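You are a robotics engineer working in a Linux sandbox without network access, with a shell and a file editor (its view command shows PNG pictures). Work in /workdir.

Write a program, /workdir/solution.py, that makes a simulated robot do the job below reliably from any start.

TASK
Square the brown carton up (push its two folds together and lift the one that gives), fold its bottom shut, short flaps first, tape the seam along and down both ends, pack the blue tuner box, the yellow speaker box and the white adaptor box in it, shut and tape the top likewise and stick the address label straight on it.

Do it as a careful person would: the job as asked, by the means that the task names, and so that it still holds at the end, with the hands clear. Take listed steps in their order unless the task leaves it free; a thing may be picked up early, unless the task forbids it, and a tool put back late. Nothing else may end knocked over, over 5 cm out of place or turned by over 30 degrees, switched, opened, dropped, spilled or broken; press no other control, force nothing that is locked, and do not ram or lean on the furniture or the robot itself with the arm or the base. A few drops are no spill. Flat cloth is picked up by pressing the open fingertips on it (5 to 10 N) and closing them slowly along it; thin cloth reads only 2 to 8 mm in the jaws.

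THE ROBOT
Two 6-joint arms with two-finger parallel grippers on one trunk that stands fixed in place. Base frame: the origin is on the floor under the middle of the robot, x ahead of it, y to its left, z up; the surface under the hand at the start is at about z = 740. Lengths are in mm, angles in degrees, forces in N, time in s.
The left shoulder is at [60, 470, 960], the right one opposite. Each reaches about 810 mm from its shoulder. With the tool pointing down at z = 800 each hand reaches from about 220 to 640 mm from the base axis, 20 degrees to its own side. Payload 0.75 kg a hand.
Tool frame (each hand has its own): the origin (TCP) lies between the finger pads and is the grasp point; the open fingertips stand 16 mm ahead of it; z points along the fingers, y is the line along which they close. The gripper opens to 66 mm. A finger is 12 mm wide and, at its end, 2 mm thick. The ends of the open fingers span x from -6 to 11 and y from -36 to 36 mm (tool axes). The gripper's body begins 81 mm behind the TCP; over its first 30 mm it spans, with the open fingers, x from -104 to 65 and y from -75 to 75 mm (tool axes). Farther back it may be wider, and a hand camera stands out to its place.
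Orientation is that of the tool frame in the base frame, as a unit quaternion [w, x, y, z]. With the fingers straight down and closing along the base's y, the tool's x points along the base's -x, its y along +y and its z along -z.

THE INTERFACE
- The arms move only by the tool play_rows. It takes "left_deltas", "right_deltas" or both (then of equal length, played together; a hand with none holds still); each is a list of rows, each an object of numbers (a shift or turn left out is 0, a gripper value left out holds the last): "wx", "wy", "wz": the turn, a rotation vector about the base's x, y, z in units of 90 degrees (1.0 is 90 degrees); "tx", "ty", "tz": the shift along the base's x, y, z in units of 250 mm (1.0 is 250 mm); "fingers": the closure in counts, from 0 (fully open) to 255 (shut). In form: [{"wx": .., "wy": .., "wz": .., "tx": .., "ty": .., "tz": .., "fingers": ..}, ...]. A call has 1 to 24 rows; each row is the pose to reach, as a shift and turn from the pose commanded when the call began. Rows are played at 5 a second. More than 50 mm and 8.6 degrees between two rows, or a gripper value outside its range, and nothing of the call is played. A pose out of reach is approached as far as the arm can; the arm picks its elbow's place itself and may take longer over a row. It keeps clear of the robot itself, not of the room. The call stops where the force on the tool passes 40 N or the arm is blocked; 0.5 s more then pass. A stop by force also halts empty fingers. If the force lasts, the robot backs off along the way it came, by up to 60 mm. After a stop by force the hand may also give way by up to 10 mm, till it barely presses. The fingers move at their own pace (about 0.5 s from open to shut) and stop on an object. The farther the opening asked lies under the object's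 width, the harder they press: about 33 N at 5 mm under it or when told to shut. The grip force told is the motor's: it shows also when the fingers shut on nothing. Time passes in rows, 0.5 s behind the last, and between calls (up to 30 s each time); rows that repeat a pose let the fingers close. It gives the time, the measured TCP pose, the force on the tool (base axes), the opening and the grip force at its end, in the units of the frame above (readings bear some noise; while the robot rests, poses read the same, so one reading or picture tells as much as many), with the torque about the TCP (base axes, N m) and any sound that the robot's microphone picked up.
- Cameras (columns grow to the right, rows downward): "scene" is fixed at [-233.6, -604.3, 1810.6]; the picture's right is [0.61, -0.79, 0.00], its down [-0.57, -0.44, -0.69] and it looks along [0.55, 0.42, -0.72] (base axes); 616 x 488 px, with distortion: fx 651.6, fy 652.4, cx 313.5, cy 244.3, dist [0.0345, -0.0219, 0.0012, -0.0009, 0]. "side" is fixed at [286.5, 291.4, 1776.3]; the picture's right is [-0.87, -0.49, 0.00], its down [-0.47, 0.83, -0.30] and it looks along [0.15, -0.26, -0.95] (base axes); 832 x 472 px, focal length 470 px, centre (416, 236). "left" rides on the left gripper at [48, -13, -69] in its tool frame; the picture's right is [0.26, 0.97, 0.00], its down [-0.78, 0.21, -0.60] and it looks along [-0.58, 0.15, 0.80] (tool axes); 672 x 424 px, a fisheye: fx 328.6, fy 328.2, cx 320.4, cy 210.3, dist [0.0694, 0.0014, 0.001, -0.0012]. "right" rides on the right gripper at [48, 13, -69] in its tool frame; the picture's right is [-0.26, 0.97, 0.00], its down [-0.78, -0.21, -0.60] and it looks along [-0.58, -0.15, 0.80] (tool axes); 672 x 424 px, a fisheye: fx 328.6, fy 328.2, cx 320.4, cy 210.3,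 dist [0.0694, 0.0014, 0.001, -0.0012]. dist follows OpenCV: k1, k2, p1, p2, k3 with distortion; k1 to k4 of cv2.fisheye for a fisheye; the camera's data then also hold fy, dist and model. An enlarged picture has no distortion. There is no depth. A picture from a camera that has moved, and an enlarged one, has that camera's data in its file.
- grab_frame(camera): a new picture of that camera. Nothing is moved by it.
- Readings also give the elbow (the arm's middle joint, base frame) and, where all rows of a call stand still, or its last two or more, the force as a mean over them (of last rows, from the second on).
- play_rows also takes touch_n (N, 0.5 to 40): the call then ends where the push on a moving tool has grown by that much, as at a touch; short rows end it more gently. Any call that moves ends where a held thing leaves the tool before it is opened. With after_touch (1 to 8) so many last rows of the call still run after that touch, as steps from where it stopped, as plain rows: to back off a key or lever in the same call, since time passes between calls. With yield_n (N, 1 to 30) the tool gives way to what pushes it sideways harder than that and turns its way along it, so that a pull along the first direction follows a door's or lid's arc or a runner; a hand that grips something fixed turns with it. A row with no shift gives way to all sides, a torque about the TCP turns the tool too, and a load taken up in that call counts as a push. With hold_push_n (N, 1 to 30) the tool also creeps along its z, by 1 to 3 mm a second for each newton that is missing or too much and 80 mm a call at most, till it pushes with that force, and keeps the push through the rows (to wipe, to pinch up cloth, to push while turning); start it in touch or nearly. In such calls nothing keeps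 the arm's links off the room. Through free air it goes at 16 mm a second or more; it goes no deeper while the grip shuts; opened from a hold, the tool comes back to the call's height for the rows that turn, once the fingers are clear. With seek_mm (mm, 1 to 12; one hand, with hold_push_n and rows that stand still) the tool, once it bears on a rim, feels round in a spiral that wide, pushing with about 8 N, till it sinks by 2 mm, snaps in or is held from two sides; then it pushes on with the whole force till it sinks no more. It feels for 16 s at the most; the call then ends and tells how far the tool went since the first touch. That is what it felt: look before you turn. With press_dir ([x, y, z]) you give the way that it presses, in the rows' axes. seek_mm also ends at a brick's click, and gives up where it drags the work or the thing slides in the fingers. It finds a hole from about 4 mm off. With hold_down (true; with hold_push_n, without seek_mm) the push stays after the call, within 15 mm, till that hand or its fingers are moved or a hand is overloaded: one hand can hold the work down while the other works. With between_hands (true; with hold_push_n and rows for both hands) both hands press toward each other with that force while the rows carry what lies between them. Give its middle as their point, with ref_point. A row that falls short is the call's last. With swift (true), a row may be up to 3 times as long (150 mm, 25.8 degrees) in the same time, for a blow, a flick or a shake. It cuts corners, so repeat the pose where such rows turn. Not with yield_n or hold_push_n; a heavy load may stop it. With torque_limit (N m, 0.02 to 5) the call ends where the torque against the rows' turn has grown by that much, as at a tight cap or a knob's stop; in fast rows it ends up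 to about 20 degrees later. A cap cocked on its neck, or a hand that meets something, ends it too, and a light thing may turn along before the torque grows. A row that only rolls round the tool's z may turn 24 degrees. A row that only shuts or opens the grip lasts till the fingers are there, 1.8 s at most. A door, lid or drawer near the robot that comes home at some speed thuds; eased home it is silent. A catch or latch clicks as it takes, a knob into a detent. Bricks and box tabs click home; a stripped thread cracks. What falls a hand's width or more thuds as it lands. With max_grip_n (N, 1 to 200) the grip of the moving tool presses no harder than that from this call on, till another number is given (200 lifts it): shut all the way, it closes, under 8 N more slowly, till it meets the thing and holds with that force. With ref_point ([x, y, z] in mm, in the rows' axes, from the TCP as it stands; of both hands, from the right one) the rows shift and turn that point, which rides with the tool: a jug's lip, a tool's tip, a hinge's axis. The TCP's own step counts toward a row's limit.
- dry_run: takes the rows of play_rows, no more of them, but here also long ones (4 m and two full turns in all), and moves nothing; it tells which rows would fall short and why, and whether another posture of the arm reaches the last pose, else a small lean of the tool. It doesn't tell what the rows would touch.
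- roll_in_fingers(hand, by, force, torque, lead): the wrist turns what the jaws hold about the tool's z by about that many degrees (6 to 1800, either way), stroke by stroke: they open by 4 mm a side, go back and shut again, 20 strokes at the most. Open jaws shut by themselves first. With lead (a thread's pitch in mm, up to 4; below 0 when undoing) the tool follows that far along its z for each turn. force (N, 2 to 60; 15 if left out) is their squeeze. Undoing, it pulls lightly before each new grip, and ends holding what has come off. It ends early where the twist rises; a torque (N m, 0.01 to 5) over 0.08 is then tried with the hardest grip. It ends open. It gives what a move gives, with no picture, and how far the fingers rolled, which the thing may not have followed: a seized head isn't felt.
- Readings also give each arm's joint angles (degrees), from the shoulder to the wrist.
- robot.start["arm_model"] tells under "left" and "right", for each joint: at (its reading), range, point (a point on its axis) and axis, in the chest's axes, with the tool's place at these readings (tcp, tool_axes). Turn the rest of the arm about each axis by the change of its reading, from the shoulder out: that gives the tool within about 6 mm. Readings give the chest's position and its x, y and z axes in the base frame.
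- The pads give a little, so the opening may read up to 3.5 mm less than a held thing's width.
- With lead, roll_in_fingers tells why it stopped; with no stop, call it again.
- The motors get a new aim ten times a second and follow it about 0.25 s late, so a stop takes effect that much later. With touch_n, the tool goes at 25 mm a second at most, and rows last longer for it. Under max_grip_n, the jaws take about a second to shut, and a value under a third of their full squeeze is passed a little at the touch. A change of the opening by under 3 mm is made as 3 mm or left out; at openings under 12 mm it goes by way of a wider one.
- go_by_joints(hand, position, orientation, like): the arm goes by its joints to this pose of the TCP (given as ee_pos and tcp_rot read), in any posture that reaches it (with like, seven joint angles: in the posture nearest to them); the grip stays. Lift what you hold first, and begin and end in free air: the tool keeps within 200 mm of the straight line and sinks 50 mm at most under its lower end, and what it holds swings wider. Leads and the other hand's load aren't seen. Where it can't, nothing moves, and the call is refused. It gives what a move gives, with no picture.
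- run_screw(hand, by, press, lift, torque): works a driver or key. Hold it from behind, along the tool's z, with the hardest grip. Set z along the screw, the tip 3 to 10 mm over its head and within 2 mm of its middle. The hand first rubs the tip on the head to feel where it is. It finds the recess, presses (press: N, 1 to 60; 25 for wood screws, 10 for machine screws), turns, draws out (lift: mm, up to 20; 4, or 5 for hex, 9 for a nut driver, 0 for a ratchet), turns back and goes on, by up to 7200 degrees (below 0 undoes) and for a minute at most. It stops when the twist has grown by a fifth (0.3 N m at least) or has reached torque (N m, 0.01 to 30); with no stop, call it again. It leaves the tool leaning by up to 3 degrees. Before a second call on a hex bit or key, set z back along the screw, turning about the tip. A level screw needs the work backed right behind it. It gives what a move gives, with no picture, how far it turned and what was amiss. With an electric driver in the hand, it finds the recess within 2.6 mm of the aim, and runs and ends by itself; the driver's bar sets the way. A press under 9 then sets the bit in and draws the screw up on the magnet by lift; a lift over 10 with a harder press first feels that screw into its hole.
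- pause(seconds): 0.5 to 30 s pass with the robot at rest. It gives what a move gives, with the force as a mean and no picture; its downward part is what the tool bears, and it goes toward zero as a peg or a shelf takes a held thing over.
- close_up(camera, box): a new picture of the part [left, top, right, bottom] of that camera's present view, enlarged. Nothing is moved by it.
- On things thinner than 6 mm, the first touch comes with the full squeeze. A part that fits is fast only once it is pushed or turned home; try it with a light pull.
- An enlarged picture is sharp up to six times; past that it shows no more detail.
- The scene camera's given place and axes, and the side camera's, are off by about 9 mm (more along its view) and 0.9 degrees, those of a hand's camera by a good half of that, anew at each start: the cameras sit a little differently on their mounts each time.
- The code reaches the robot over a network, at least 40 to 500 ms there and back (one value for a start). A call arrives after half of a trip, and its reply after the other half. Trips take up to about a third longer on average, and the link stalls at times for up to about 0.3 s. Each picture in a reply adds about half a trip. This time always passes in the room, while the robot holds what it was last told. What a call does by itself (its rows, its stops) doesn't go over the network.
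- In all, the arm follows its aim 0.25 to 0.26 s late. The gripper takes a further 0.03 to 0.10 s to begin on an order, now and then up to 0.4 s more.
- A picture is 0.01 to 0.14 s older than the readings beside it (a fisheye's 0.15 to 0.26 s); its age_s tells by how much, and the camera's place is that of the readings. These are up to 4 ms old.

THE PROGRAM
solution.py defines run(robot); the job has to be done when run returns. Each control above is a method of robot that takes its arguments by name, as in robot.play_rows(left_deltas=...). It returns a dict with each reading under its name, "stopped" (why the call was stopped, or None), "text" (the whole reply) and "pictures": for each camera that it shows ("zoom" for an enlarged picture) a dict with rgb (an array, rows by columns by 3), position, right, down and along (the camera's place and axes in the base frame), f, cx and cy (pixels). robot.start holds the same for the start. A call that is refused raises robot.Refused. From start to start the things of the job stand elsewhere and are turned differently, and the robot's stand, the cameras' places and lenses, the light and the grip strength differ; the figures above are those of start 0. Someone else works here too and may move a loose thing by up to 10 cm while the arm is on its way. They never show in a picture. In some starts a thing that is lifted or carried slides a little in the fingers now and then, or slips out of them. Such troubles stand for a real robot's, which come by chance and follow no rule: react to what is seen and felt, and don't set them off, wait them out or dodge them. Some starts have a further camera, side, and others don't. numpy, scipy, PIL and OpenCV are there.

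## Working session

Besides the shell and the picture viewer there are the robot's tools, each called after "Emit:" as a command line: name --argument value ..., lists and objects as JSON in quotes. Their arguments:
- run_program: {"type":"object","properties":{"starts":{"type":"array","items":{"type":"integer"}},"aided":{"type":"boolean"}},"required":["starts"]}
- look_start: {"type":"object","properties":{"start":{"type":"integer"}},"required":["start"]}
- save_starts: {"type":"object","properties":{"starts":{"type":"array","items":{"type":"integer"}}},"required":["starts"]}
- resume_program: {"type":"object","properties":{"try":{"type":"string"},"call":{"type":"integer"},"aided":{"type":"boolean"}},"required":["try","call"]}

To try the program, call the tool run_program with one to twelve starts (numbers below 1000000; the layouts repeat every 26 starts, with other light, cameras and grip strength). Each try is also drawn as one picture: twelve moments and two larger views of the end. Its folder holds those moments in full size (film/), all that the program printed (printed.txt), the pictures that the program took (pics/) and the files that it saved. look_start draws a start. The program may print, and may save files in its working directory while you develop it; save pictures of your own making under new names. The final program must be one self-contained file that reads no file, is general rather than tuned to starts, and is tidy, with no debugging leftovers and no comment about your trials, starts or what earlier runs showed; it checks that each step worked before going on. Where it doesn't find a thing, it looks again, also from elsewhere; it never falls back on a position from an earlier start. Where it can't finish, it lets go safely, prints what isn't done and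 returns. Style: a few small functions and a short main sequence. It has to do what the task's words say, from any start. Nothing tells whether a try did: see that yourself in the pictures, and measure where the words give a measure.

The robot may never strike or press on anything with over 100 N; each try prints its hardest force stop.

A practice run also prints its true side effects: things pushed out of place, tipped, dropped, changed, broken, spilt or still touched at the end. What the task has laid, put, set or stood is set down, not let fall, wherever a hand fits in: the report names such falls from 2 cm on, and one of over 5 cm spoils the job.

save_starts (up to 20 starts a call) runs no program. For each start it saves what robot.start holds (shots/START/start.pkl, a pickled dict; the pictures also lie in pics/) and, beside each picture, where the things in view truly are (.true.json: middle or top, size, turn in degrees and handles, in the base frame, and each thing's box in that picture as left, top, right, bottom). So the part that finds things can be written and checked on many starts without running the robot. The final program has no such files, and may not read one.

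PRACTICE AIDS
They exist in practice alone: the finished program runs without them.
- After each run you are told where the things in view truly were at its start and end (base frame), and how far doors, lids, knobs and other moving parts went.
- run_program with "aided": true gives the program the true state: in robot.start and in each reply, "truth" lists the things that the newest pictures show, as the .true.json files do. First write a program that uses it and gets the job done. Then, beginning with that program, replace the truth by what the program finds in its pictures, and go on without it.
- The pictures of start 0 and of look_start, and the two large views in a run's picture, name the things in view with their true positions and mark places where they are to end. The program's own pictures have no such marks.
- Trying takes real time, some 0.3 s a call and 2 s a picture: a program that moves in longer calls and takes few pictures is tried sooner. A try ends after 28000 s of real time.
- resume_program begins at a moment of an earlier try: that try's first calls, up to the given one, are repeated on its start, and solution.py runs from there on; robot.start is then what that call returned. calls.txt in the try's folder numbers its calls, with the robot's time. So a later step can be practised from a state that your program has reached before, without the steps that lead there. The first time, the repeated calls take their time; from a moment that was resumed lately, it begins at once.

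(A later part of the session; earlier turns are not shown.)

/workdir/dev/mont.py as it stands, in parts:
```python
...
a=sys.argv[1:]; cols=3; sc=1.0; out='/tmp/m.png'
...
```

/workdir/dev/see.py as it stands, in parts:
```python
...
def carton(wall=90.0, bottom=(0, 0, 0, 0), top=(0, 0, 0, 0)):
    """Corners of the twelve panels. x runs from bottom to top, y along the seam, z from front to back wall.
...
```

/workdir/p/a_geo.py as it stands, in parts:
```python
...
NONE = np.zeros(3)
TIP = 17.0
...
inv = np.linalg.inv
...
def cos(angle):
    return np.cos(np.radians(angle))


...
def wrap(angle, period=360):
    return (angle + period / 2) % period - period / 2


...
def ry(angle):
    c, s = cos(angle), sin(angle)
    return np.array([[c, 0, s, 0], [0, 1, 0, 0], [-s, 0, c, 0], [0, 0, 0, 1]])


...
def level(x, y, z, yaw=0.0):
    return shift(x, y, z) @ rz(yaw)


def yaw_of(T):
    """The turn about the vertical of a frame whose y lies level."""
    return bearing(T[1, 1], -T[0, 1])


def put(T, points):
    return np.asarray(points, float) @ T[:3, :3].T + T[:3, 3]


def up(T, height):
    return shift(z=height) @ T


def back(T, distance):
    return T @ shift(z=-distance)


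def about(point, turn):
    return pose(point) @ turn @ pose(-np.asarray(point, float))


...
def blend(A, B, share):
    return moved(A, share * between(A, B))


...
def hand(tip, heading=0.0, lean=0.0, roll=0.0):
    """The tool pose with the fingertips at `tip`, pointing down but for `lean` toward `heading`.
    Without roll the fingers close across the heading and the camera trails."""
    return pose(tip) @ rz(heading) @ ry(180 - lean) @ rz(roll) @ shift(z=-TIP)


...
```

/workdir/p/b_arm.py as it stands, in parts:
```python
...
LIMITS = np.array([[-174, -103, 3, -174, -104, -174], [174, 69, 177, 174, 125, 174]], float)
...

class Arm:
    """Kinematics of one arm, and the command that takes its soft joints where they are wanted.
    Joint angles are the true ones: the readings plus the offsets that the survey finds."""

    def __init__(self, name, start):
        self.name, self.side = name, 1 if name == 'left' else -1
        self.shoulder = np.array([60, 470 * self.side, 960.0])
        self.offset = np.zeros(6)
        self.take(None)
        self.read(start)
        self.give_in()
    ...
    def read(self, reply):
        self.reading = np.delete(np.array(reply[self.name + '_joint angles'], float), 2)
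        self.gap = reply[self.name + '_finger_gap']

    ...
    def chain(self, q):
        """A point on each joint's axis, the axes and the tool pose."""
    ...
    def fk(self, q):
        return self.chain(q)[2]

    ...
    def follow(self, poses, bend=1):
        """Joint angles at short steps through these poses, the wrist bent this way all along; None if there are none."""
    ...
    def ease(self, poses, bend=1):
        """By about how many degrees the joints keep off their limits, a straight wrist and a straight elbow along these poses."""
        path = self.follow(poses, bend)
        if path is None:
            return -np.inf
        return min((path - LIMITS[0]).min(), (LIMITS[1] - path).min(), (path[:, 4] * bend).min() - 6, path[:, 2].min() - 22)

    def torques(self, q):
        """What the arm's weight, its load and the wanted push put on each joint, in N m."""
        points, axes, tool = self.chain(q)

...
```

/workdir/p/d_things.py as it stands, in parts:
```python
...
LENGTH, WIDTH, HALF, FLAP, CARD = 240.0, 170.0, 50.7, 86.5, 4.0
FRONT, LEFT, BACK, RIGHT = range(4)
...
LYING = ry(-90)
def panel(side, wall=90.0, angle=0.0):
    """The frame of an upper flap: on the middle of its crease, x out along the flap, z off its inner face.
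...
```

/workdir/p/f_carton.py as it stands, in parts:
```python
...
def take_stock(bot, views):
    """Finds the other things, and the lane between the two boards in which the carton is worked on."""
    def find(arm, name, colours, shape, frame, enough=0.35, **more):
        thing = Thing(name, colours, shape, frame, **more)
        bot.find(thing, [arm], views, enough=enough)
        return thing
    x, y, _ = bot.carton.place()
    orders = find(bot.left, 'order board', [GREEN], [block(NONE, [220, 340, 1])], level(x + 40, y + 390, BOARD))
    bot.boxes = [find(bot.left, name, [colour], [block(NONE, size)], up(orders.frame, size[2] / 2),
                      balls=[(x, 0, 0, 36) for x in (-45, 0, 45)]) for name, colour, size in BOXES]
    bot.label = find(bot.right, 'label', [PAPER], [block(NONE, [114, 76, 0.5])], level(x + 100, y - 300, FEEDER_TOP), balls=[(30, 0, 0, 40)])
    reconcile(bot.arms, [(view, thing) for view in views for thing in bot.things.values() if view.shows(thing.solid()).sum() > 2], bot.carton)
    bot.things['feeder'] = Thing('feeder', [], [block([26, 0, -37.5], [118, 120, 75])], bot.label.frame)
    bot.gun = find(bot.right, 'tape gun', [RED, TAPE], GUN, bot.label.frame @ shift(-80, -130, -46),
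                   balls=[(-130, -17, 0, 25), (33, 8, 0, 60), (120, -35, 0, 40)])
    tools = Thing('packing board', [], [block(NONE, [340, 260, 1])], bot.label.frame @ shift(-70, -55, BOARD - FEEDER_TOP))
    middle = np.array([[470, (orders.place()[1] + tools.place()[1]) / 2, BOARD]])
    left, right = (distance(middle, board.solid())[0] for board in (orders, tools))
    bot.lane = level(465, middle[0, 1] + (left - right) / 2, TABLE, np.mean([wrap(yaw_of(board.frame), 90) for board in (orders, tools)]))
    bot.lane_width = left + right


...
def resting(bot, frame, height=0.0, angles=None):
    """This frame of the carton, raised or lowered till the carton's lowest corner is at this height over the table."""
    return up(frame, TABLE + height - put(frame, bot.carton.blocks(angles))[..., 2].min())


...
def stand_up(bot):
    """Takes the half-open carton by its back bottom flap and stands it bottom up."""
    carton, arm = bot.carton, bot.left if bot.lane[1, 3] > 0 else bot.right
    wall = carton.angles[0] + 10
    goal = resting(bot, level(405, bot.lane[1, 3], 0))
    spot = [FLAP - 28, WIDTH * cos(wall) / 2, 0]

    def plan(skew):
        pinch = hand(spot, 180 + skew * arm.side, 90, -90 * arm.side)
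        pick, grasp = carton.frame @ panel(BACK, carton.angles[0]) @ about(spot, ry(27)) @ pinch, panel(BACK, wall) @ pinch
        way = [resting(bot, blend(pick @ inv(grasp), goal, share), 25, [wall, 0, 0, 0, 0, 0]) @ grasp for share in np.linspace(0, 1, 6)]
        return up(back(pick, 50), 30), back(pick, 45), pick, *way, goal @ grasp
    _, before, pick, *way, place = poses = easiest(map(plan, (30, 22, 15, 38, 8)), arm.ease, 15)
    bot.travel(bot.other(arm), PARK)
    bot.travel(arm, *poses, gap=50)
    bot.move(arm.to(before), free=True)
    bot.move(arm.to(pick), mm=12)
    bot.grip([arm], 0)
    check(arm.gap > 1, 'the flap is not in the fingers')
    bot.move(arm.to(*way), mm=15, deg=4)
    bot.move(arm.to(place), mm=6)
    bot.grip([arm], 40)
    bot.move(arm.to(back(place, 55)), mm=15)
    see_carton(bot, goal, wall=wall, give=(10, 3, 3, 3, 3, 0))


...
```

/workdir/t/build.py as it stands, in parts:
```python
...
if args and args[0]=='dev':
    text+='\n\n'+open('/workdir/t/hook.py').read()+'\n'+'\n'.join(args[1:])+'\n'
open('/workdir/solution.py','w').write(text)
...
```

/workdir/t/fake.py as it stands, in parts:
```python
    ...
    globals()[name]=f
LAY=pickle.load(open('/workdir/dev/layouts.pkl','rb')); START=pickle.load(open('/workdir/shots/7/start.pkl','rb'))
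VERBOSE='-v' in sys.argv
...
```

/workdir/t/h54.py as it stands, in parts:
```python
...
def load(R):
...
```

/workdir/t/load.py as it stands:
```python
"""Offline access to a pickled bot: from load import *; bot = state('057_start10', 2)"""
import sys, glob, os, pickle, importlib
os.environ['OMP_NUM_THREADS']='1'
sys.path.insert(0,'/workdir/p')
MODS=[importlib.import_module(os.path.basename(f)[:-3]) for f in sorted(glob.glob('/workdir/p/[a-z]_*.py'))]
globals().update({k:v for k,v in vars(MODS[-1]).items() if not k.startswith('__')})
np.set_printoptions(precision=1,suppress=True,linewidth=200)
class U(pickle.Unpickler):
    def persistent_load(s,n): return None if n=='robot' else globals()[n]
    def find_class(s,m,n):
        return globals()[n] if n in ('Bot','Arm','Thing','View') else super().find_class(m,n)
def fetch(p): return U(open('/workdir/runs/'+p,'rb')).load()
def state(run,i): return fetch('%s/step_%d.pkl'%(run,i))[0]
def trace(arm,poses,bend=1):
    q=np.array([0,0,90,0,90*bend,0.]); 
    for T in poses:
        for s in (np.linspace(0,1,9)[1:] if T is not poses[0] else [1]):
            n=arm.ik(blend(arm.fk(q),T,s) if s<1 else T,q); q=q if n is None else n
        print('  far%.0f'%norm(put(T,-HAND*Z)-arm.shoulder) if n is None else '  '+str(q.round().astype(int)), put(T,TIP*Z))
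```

Emit:
resume_program --try "058_start10" --call 52 --aided true

```text
start 10: the program ran to its end; ended at 146 s after 5 calls; force stops 0; side effects: none; picture: runs/060_start10/film.png
truly, at the start (base frame, mm): brown carton middle [480.0, 158.0, 743.0], turned -90.0 degrees; blue tuner box middle [576.0, 454.0, 768.0], turned -94.0 degrees; brown carton inside top [436.0, 159.0, 829.0], turned -90.0 degrees; yellow speaker box middle [482.0, 466.0, 766.0], turned -97.0 degrees; white adaptor box middle [383.0, 479.0, 772.0], turned -100.0 degrees; address label middle [538.0, -205.0, 823.0], turned -96.0 degrees; brown carton back bottom flap middle [386.0, -12.0, 753.0], turned to 0.0 degrees (shut 90.0, open 0.0); brown carton back wall middle [480.0, -12.0, 753.0], turned to 178.0 degrees (shut 90.0, open 0.0); brown carton front bottom flap middle [386.0, 158.0, 743.0], turned to -0.0 degrees (shut 90.0, open 0.0); brown carton left bottom flap middle [390.0, 193.0, 749.0], turned to 0.1 degrees (shut 90.0, open 0.0); brown carton back top flap middle [574.0, -12.0, 753.0], turned to 0.0 degrees (shut 90.0, open 0.0); brown carton left wall middle [480.0, 193.0, 749.0], turned to 2.0 degrees (shut 90.0, open 0.0); label feeder middle [564.0, -208.0, 785.0], turned -96.0 degrees; packing board middle [463.0, -252.0, 744.0], turned -96.0 degrees; brown carton front top flap middle [574.0, 158.0, 742.0], turned to 0.0 degrees (shut 90.0, open 0.0); order board middle [472.0, 467.0, 744.0], turned -97.0 degrees
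truly, at the end (base frame, mm): brown carton middle [485.0, 193.0, 742.0], turned -98.0 degrees; blue tuner box middle [576.0, 454.0, 768.0], turned -94.0 degrees; brown carton inside top [440.0, 200.0, 828.0], turned -98.0 degrees; yellow speaker box middle [482.0, 466.0, 766.0], turned -97.0 degrees; white adaptor box middle [383.0, 479.0, 772.0], turned -100.0 degrees; address label middle [538.0, -205.0, 823.0], turned -96.0 degrees; brown carton back bottom flap middle [369.0, 49.0, 805.0], turned to -1.1 degrees (shut 90.0, open 0.0); brown carton front bottom flap middle [392.0, 207.0, 742.0], turned to 0.1 degrees (shut 90.0, open 0.0); brown carton left bottom flap middle [401.0, 246.0, 775.0], turned to 0.1 degrees (shut 90.0, open 0.0); brown carton right bottom flap middle [367.0, 8.0, 772.0], turned to 1.1 degrees (shut 90.0, open 0.0); brown carton back wall middle [462.0, 35.0, 804.0], turned to 159.8 degrees (shut 90.0, open 0.0); brown carton left wall middle [490.0, 234.0, 775.0], turned to 20.2 degrees (shut 90.0, open 0.0); brown carton right wall middle [456.0, -5.0, 771.0], turned to 20.2 degrees (shut 90.0, open 0.0); brown carton back top flap middle [555.0, 22.0, 804.0], turned to 0.0 degrees (shut 90.0, open 0.0); brown carton left top flap middle [579.0, 221.0, 775.0], turned to 0.0 degrees (shut 90.0, open 0.0); brown carton front top flap middle [577.0, 180.0, 742.0], turned to 0.5 degrees (shut 90.0, open 0.0)
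truly, parts that move: brown carton back bottom flap turns from 90 (shut) to 0 (open) degrees: 0 at the start, -1.2 to 0 on the way, -1.1 at the end; brown carton back wall turns from 90 (shut) to 0 (open) degrees: 178 at the start, 97.2 to 178 on the way, 159.8 at the end; brown carton front bottom flap turns from 90 (shut) to 0 (open) degrees: -0 at the start, -0 to 0.1 on the way, 0.1 at the end; brown carton left bottom flap turns from 90 (shut) to 0 (open) degrees: 0.1 at the start, 0.1 to 0.1 on the way, 0.1 at the end; brown carton back top flap turns from 90 (shut) to 0 (open) degrees: 0 at the start, 0 to 0 on the way, 0 at the end; brown carton left wall turns from 90 (shut) to 0 (open) degrees: 2 at the start, 2 to 82.8 on the way, 20.2 at the end; brown carton front top flap turns from 90 (shut) to 0 (open) degrees: 0 at the start, 0 to 0.5 on the way, 0.5 at the end; brown carton left top flap turns from 90 (shut) to 0 (open) degrees: 0.1 at the start, 0 to 0.1 on the way, 0 at the end
failed in stand_up Trouble("left hand out of reach, approached as far as the arm can: row 1 (row 1: the arm would meet
```

```bash
cd /workdir && cut -c1-330 runs/060_start10/log.txt
```

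```text
RESUMED /workdir/runs/058_start10 2 off 0.00
== 2 stand_up from call 52 t 0
  #53 t137 stand_up/travel r tip[367 -470 1078] e[-1 0 -1][0 0 0] gap65.9 q[0 -20 105 0 80 0]  
  #54 t140 stand_up/travel l tip[420 336 941] e[0 -1 0][0 1 0] gap50.0 q[46 8 116 -55 70 31]  
  #55 t144 stand_up/travel l tip[320 143 857] e[-1 2 0][0 0 0] gap50.0 q[71 17 141 -122 50 76]  
  #56 t145 stand_up l tip[319 143 853] e[-5 3 29][1 0 0] gap50.0 q[71 18 141 -122 50 76]  STOP left hand out of reach, approached as far as the arm can: row 1 (row 1: the arm would meet the robot's body; short by 28.0 mm and 1.0 degrees)
FAILED 2 stand_up Trouble("left hand out of reach, approached as far as the arm can: row 1 (row 1: the arm would meet the robot's body; short by 28.0 mm and 1.0 degrees)") <lambda>:1633/stand_up:993/move:723/call:1491/call:698
PEEK #57  true-est [3 0 0] rot [ 0.1 -0.  -0.2] res 1 wall [20] b:0 0 -1 1 t:0 0 0 -
```

```bash
cd /workdir && cat > /tmp/a.py <<'EOF'
import sys; sys.path.insert(0,'/workdir/t')
from load import *
def show(tag,arm,q,off):
    r=np.array(q,float)-off; P,_,T=arm.chain(r)
    print(tag,'read',r.round(),'elbow',P[2].round(),'wrist',P[3].round(),'tip',put(T,TIP*Z).round(),'lump',put(T,[-110,0,-145]).round(),put(T,[-110,0,-92]).round(),'rail',put(T,[[0,76,-100],[0,-76,-100]]).round().ravel())
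for run,h,qs in (('058_start7',1,[[74,25,127,-122,49,79]]),('058_start10',0,[[71,18,141,-122,50,76]]),('058_start0',1,[[72,26,137,-125,54,85]]),('058_start18',0,[[72,31,125,-125,49,79]]),('057_start0',1,[[66,26,141,-143,56,96]])):
    b=state(run,2); a=b.arms[h]
    for q in qs: show(run,a,q,a.offset)
show('probe',b.right,[76,31,122,-113,51,73],np.zeros(6))
EOF
python3 /tmp/a.py; python3 dev/mont.py 058_start10 film/11 peek_059 -c 2 -s 1.2
```

```text
058_start7 read [  75.   25.  127. -124.   46.   80.] elbow [ 106. -296. 1207.] wrist [ 142. -160.  942.] tip [305. -50. 852.] lump [134. -38. 946.] [174. -11. 924.] rail [ 180. -110.  834.  254. -109.  967.]
058_start10 read [  72.   18.  142. -125.   47.   76.] elbow [ 104.  329. 1228.] wrist [137. 228. 948.] tip [302. 134. 844.] lump [129. 106. 930.] [169.  83. 905.] rail [248. 173. 966. 178. 197. 833.]
058_start0 read [  72.   26.  137. -125.   53.   83.] elbow [ 116. -294. 1204.] wrist [ 142. -210.  917.] tip [ 318. -126.  822.] lump [146. -88. 908.] [189. -67. 885.] rail [ 189. -176.  806.  258. -167.  941.]
058_start18 read [  73.   31.  126. -128.   50.   83.] elbow [ 121.  275. 1188.] wrist [157. 160. 913.] tip [326.  57. 825.] lump [152.  38. 914.] [194.  12. 892.] rail [269. 112. 940. 200. 114. 805.]
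057_start0 read [  66.   26.  141. -143.   55.   94.] elbow [ 134. -301. 1204.] wrist [ 161. -239.  912.] tip [ 325. -129.  823.] lump [ 151. -117.  911.] [191. -90. 890.] rail [ 202. -191.  803.  271. -185.  939.]
probe read [  76.   31.  122. -113.   51.   73.] elbow [ 110. -271. 1186.] wrist [ 143. -138.  919.] tip [322. -59. 827.] lump [152. -16. 914.] [196.   4. 892.] rail [ 191. -102.  809.  260. -102.  945.]
/workdir/runs/058_start10 2 (1536, 585)
```

View /tmp/m.png

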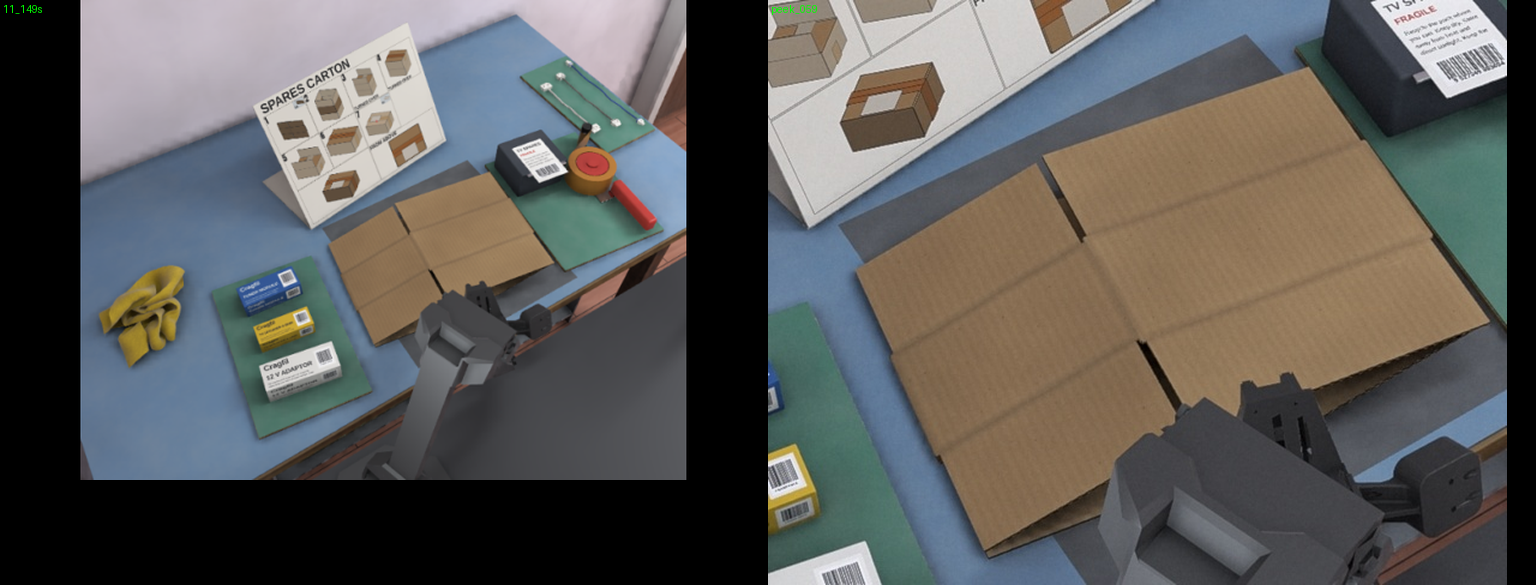

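```bash
cd /workdir && cat > /tmp/a.py <<'EOF'
import sys; sys.path.insert(0,'/workdir/t')
from load import *
LAY=pickle.load(open('/workdir/dev/layouts.pkl','rb'))
for k in range(26):
    L=LAY[k]; lab=L['address label']; F=level(*lab['centre'],lab['yaw']+90); c=L.get('brown carton')
    mid=put(F,[0,310,0]); cc=put(inv(F),put(level(*c['centre'],c['yaw']+90),[0,-85,0])) if c else NONE
    ob=L.get('order board'); 
    print(k,'label@lane',mid[:2].round(),'yaw %.0f'%yaw_of(F),'carton in label',cc[:2].round(),'%.0f'%(wrap(c['yaw']-lab['yaw'])) if c else '', 'board',put(inv(F),ob['centre'])[:2].round() if ob else '', ob['size'] if ob and k<3 else '')
EOF
python3 /tmp/a.py; ls shots/7 shots/7/pics | head -20
```

```text
0 label@lane [517. -92.] yaw 1 carton in label [-82. 295.] 1 board [-70. 705.] [220.0, 340.0, 8.0]
1 label@lane [537.  45.] yaw -0 carton in label [-70. 305.] 0 board [-70. 645.] [220.0, 340.0, 8.0]
2 label@lane [674.   1.] yaw -16 carton in label [-238.  214.] 22 board [-291.  618.] [220.0, 340.0, 8.0]
3 label@lane [561. -39.] yaw -3 carton in label [-89. 263.] 15 board [-114.  640.] 
4 label@lane [537. -55.] yaw -0 carton in label [-82. 271.] -2 board [ 36. 669.] 
5 label@lane [ 597. -100.] yaw -0 carton in label [-141.  286.] -11 board [-115.  728.] 
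6 label@lane [523.  59.] yaw 1 carton in label [-62. 267.] 4 board [ 31. 628.] 
7 label@lane [540. -45.] yaw -5 carton in label [-151.  327.] 5 board [-129.  662.] 
8 label@lane [601.  51.] yaw -8 carton in label [-184.  245.] 2 board  
9 label@lane [635.  58.] yaw -7 carton in label [-160.  232.] -7 board [-133.  620.] 
10 label@lane [570. 103.] yaw -6 carton in label [-87. 270.] 6 board [-136.  661.] 
11 label@lane [587.  45.] yaw -0 carton in label [-113.  303.] 4 board [  4. 669.] 
12 label@lane [550.  10.] yaw 1 carton in label [-125.  278.] -2 board [-51. 651.] 
13 label@lane [552. -46.] yaw -3 carton in label [-50. 278.] 3 board [-118.  688.] 
14 label@lane [537.  -5.] yaw -0 carton in label [-91. 319.] -14 board [-59. 667.] 
15 label@lane [ 537. -105.] yaw -0 carton in label [-43. 297.] 15 board [-57. 650.] 
16 label@lane [596. -99.] yaw -5 carton in label [-113.  276.] 17 board [-152.  664.] 
17 label@lane [ 537. -105.] yaw -0 carton in label [-70. 305.] 0 board [-103.  688.] 
18 label@lane [532.  50.] yaw -3 carton in label [-69. 296.] 27 board [-104.  645.] 
19 label@lane [564. 101.] yaw -1 carton in label [-105.  294.] -16 board [-115.  660.] 
20 label@lane [537.  45.] yaw -0 carton in label [-78. 321.] 8 board [-103.  729.] 
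21 label@lane [594. -47.] yaw -2 carton in label [-98. 291.] 9 board [-146.  698.] 
22 label@lane [583. -39.] yaw -4 carton in label [-140.  240.] -11 board [-115.  642.] 
23 label@lane [527.   7.] yaw 1 carton in label [0. 0.]  board  
24 label@lane [537.  -5.] yaw -0 carton in label [-70. 305.] 0 board [-70. 645.] 
25 label@lane [537.  -5.] yaw -0 carton in label [-70. 305.] 0 board [-70. 645.] 
shots/7:
pics
start.pkl

shots/7/pics:
000_left.json
000_left.png
000_left.true.json
000_right.json
000_right.png
000_right.true.json
000_scene.json
000_scene.png
000_scene.true.json
000_side.json
000_side.png
000_side.true.json
```

```bash
cd /workdir && cat > /tmp/a.py <<'EOF'
import pickle, numpy as np, cv2
tiles=[]
for k in range(26):
    s=pickle.load(open(f'/workdir/shots/{k}/start.pkl','rb')); p=s['pictures']['scene']
    xs=np.arange(780,540,-2.); ys=np.arange(360,-360,-2.)
    P=np.stack(np.broadcast_arrays(xs[:,None],ys[None],740.),-1)-p['position']
    v=P@np.array([p['right'],p['down'],p['along']]).T
    K=np.array([[p['f'],0,p['cx']],[0,p.get('fy',p['f']),p['cy']],[0,0,1]])
    uv=cv2.projectPoints(v.reshape(-1,3),np.zeros(3),np.zeros(3),K,np.array(p.get('dist',[0]*5),float))[0].reshape(len(xs),len(ys),2).astype(np.float32)
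    im=cv2.remap(p['rgb'],uv,None,cv2.INTER_LINEAR).copy()
    for x,c in ((600,(0,255,0)),(640,(255,0,0)),(680,(0,255,0))): im[int((780-x)/2),::3]=c
    cv2.putText(im,str(k),(2,14),0,.5,(255,255,0)); im[-2:]=0; im[:,-2:]=0; tiles.append(im)
tiles+=[tiles[0]*0]*2
cv2.imwrite('/tmp/m.png',np.vstack([np.hstack(tiles[i:i+4]) for i in range(0,28,4)])[...,::-1])
EOF
python3 /tmp/a.py
```

```text
(no output)
```

View /tmp/m.png

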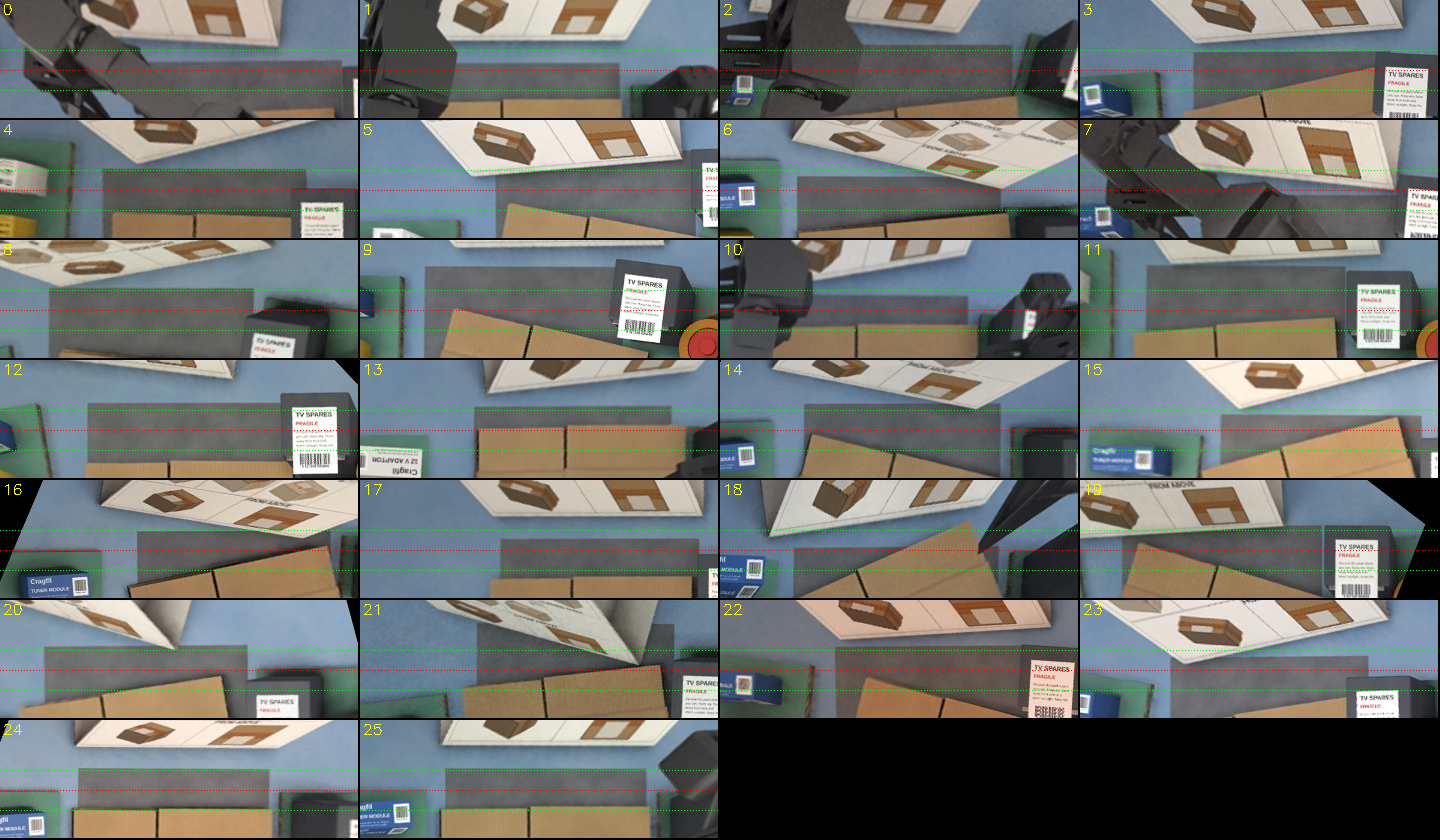

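```bash
cd /workdir && python3 - <<'EOF'
p='/workdir/p/b_arm.py'; s=open(p).read()
s=s.replace('''        """By about how many degrees the joints keep off their limits, a straight wrist and a straight elbow along these poses."""
        path = self.follow(poses, bend)
        if path is None:
            return -np.inf
        return min((path - LIMITS[0]).min(), (LIMITS[1] - path).min(), (path[:, 4] * bend).min() - 6, path[:, 2].min() - 22)
''','''        """By about how many degrees the joints keep off their limits, a straight wrist and a straight elbow along
        these poses, and by how many mm the hand keeps off the platform that the robot stands on."""
        path = self.follow(poses, bend)
        if path is None:
            return -np.inf
        corners = np.concatenate([put(self.fk(q - self.offset), HAND_CORNERS) for q in path])
        return min((path - LIMITS[0]).min(), (LIMITS[1] - path).min(), (path[:, 4] * bend).min() - 6, path[:, 2].min() - 22,
                   np.maximum(corners[:, 0] - 186, corners[:, 2] - 838).min())
''')
s=s.replace('''

class Arm:''','''
HAND_CORNERS = np.array([[0, 76, -100], [0, -76, -100], [-110, 0, -92], [-110, 0, -145]], float)


class Arm:''',1)
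open(p,'w').write(s)
p='/workdir/p/f_carton.py'; s=open(p).read()
s=s.replace("bot.lane = level(465,","bot.lane = level(478,")
s=s.replace("return up(back(pick, 50), 30), back(pick, 45), pick,","return up(back(pick, 42), 30), back(pick, 40), pick,")
s=s.replace("(30, 22, 15, 38, 8)), arm.ease, 15)","(30, 22, 38, 15, 26, 34, 8)), arm.ease, 15)")
open(p,'w').write(s)
EOF
cat > /tmp/a.py <<'EOF'
import sys; sys.path.insert(0,'/workdir/t')
from load import *
bot=state('057_start10',2); carton=bot.carton; rs=np.random.RandomState(0)
def plan(arm,skew,y,gyaw=0):
    wall = carton.angles[0] + 10
    goal = resting(bot, level(405, y, 0,gyaw))
    spot = [FLAP - 28, WIDTH * cos(wall) / 2, 0]
    pinch = hand(spot, 180 + skew * arm.side, 90, -90 * arm.side)
    pick, grasp = carton.frame @ panel(BACK, carton.angles[0]) @ about(spot, ry(27)) @ pinch, panel(BACK, wall) @ pinch
    carry = [resting(bot, blend(pick @ inv(grasp), goal, share), 25, [wall, 0, 0, 0, 0, 0]) @ grasp for share in np.linspace(0, 1, 6)]
    return [up(back(pick, 42), 30), back(pick, 40), pick, *carry, goal @ grasp]
for y in (-118,-60,-10,10,60,118):
  for yaw in (-9,0,4):
    s='%4d %2d '%(y,yaw); arm=bot.left if y>0 else bot.right
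    for i in range(10):
        carton.frame=resting(bot,level(478+rs.randn()*4,y,0,yaw)@LYING); arm.offset=rs.randn(6)*[1,1,1,2.2,2.2,2.2]
        s+=' %3.0f/%d'%max((max(arm.ease(plan(arm,k,y)),-99),k) for k in (30, 22, 38, 15, 26, 34, 8))
    print(s)
EOF
python3 /tmp/a.py
```

```text
-118 -9   30/22  13/34  19/26  23/26  30/22  23/26  13/30  13/34  17/30  13/34
-118  0   20/22  10/26  22/15  21/15  14/26  20/22  21/15  21/15  21/22  15/26
-118  4   14/22  16/15  16/22  26/15  26/15  16/22  10/26  15/22  26/15  18/15
 -60 -9   22/30  29/26  14/34   7/38  21/30  16/34  20/30  17/34  28/26  24/30
 -60  0   22/22  18/26  21/22  25/22  23/22  20/26  10/30  25/22  20/26  14/30
 -60  4   15/26  16/22  21/22  19/22  21/22  15/26  12/26  21/22  19/22  21/22
 -10 -9   23/30   4/38  18/34  16/38  16/38  22/34  22/34   3/38  16/38  22/34
 -10  0   18/30  13/30  12/34  17/30  18/30  18/30  18/30  18/30  14/30  18/30
 -10  4   17/26  17/26  17/26  17/26  13/30  17/26  17/26  16/26  17/26  17/26
  10 -9   15/26  15/26  15/26  15/26  15/26  15/26  15/26  14/26  14/26  15/26
  10  0   11/34  19/30  18/30  19/30  18/30  19/30  18/30  19/30  19/30  19/30
  10  4   23/30  12/38  23/30  17/34  18/30  23/30  17/34  23/30  23/30  18/30
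  60 -9   18/15  16/22  17/22  18/15  18/15  16/22  18/15  18/15  17/22  16/22
  60  0    9/34  15/30  26/22  22/22  11/30  26/22  26/22  17/26  24/22  26/22
  60  4   19/30  30/22  22/26  18/30  18/30  15/30  18/30  13/34  23/26  27/22
 118 -9   13/15  21/15  20/15  12/22  21/15  17/15  12/15  22/15  22/15  22/15
 118  0   21/22  11/26  16/26  21/22  15/22  22/15  21/22  15/26  21/22   9/30
 118  4   16/26   7/34   9/34  17/26  14/30  16/26  17/26  22/22  14/30  14/30
```

```bash
cd /workdir && ls && ls p t && wc -l p/*.py t/*.py
```

```text
dev
p
pics
runs
shots
solution.py
start0
t
p:
a_geo.py
b_arm.py
c_see.py
d_things.py
e_bot.py
f_carton.py
g_flaps.py
h_tape.py
i_pack.py

t:
build.py
cal2.py
col.py
fake.py
h54.py
hook.py
load.py
log.sh
th.py
x1.py
  158 p/a_geo.py
  187 p/b_arm.py
  162 p/c_see.py
  155 p/d_things.py
  168 p/e_bot.py
  224 p/f_carton.py
  196 p/g_flaps.py
  119 p/h_tape.py
   90 p/i_pack.py
   11 t/build.py
   24 t/cal2.py
   30 t/col.py
  111 t/fake.py
   29 t/h54.py
  198 t/hook.py
   19 t/load.py
   17 t/th.py
   23 t/x1.py
 1921 total
```

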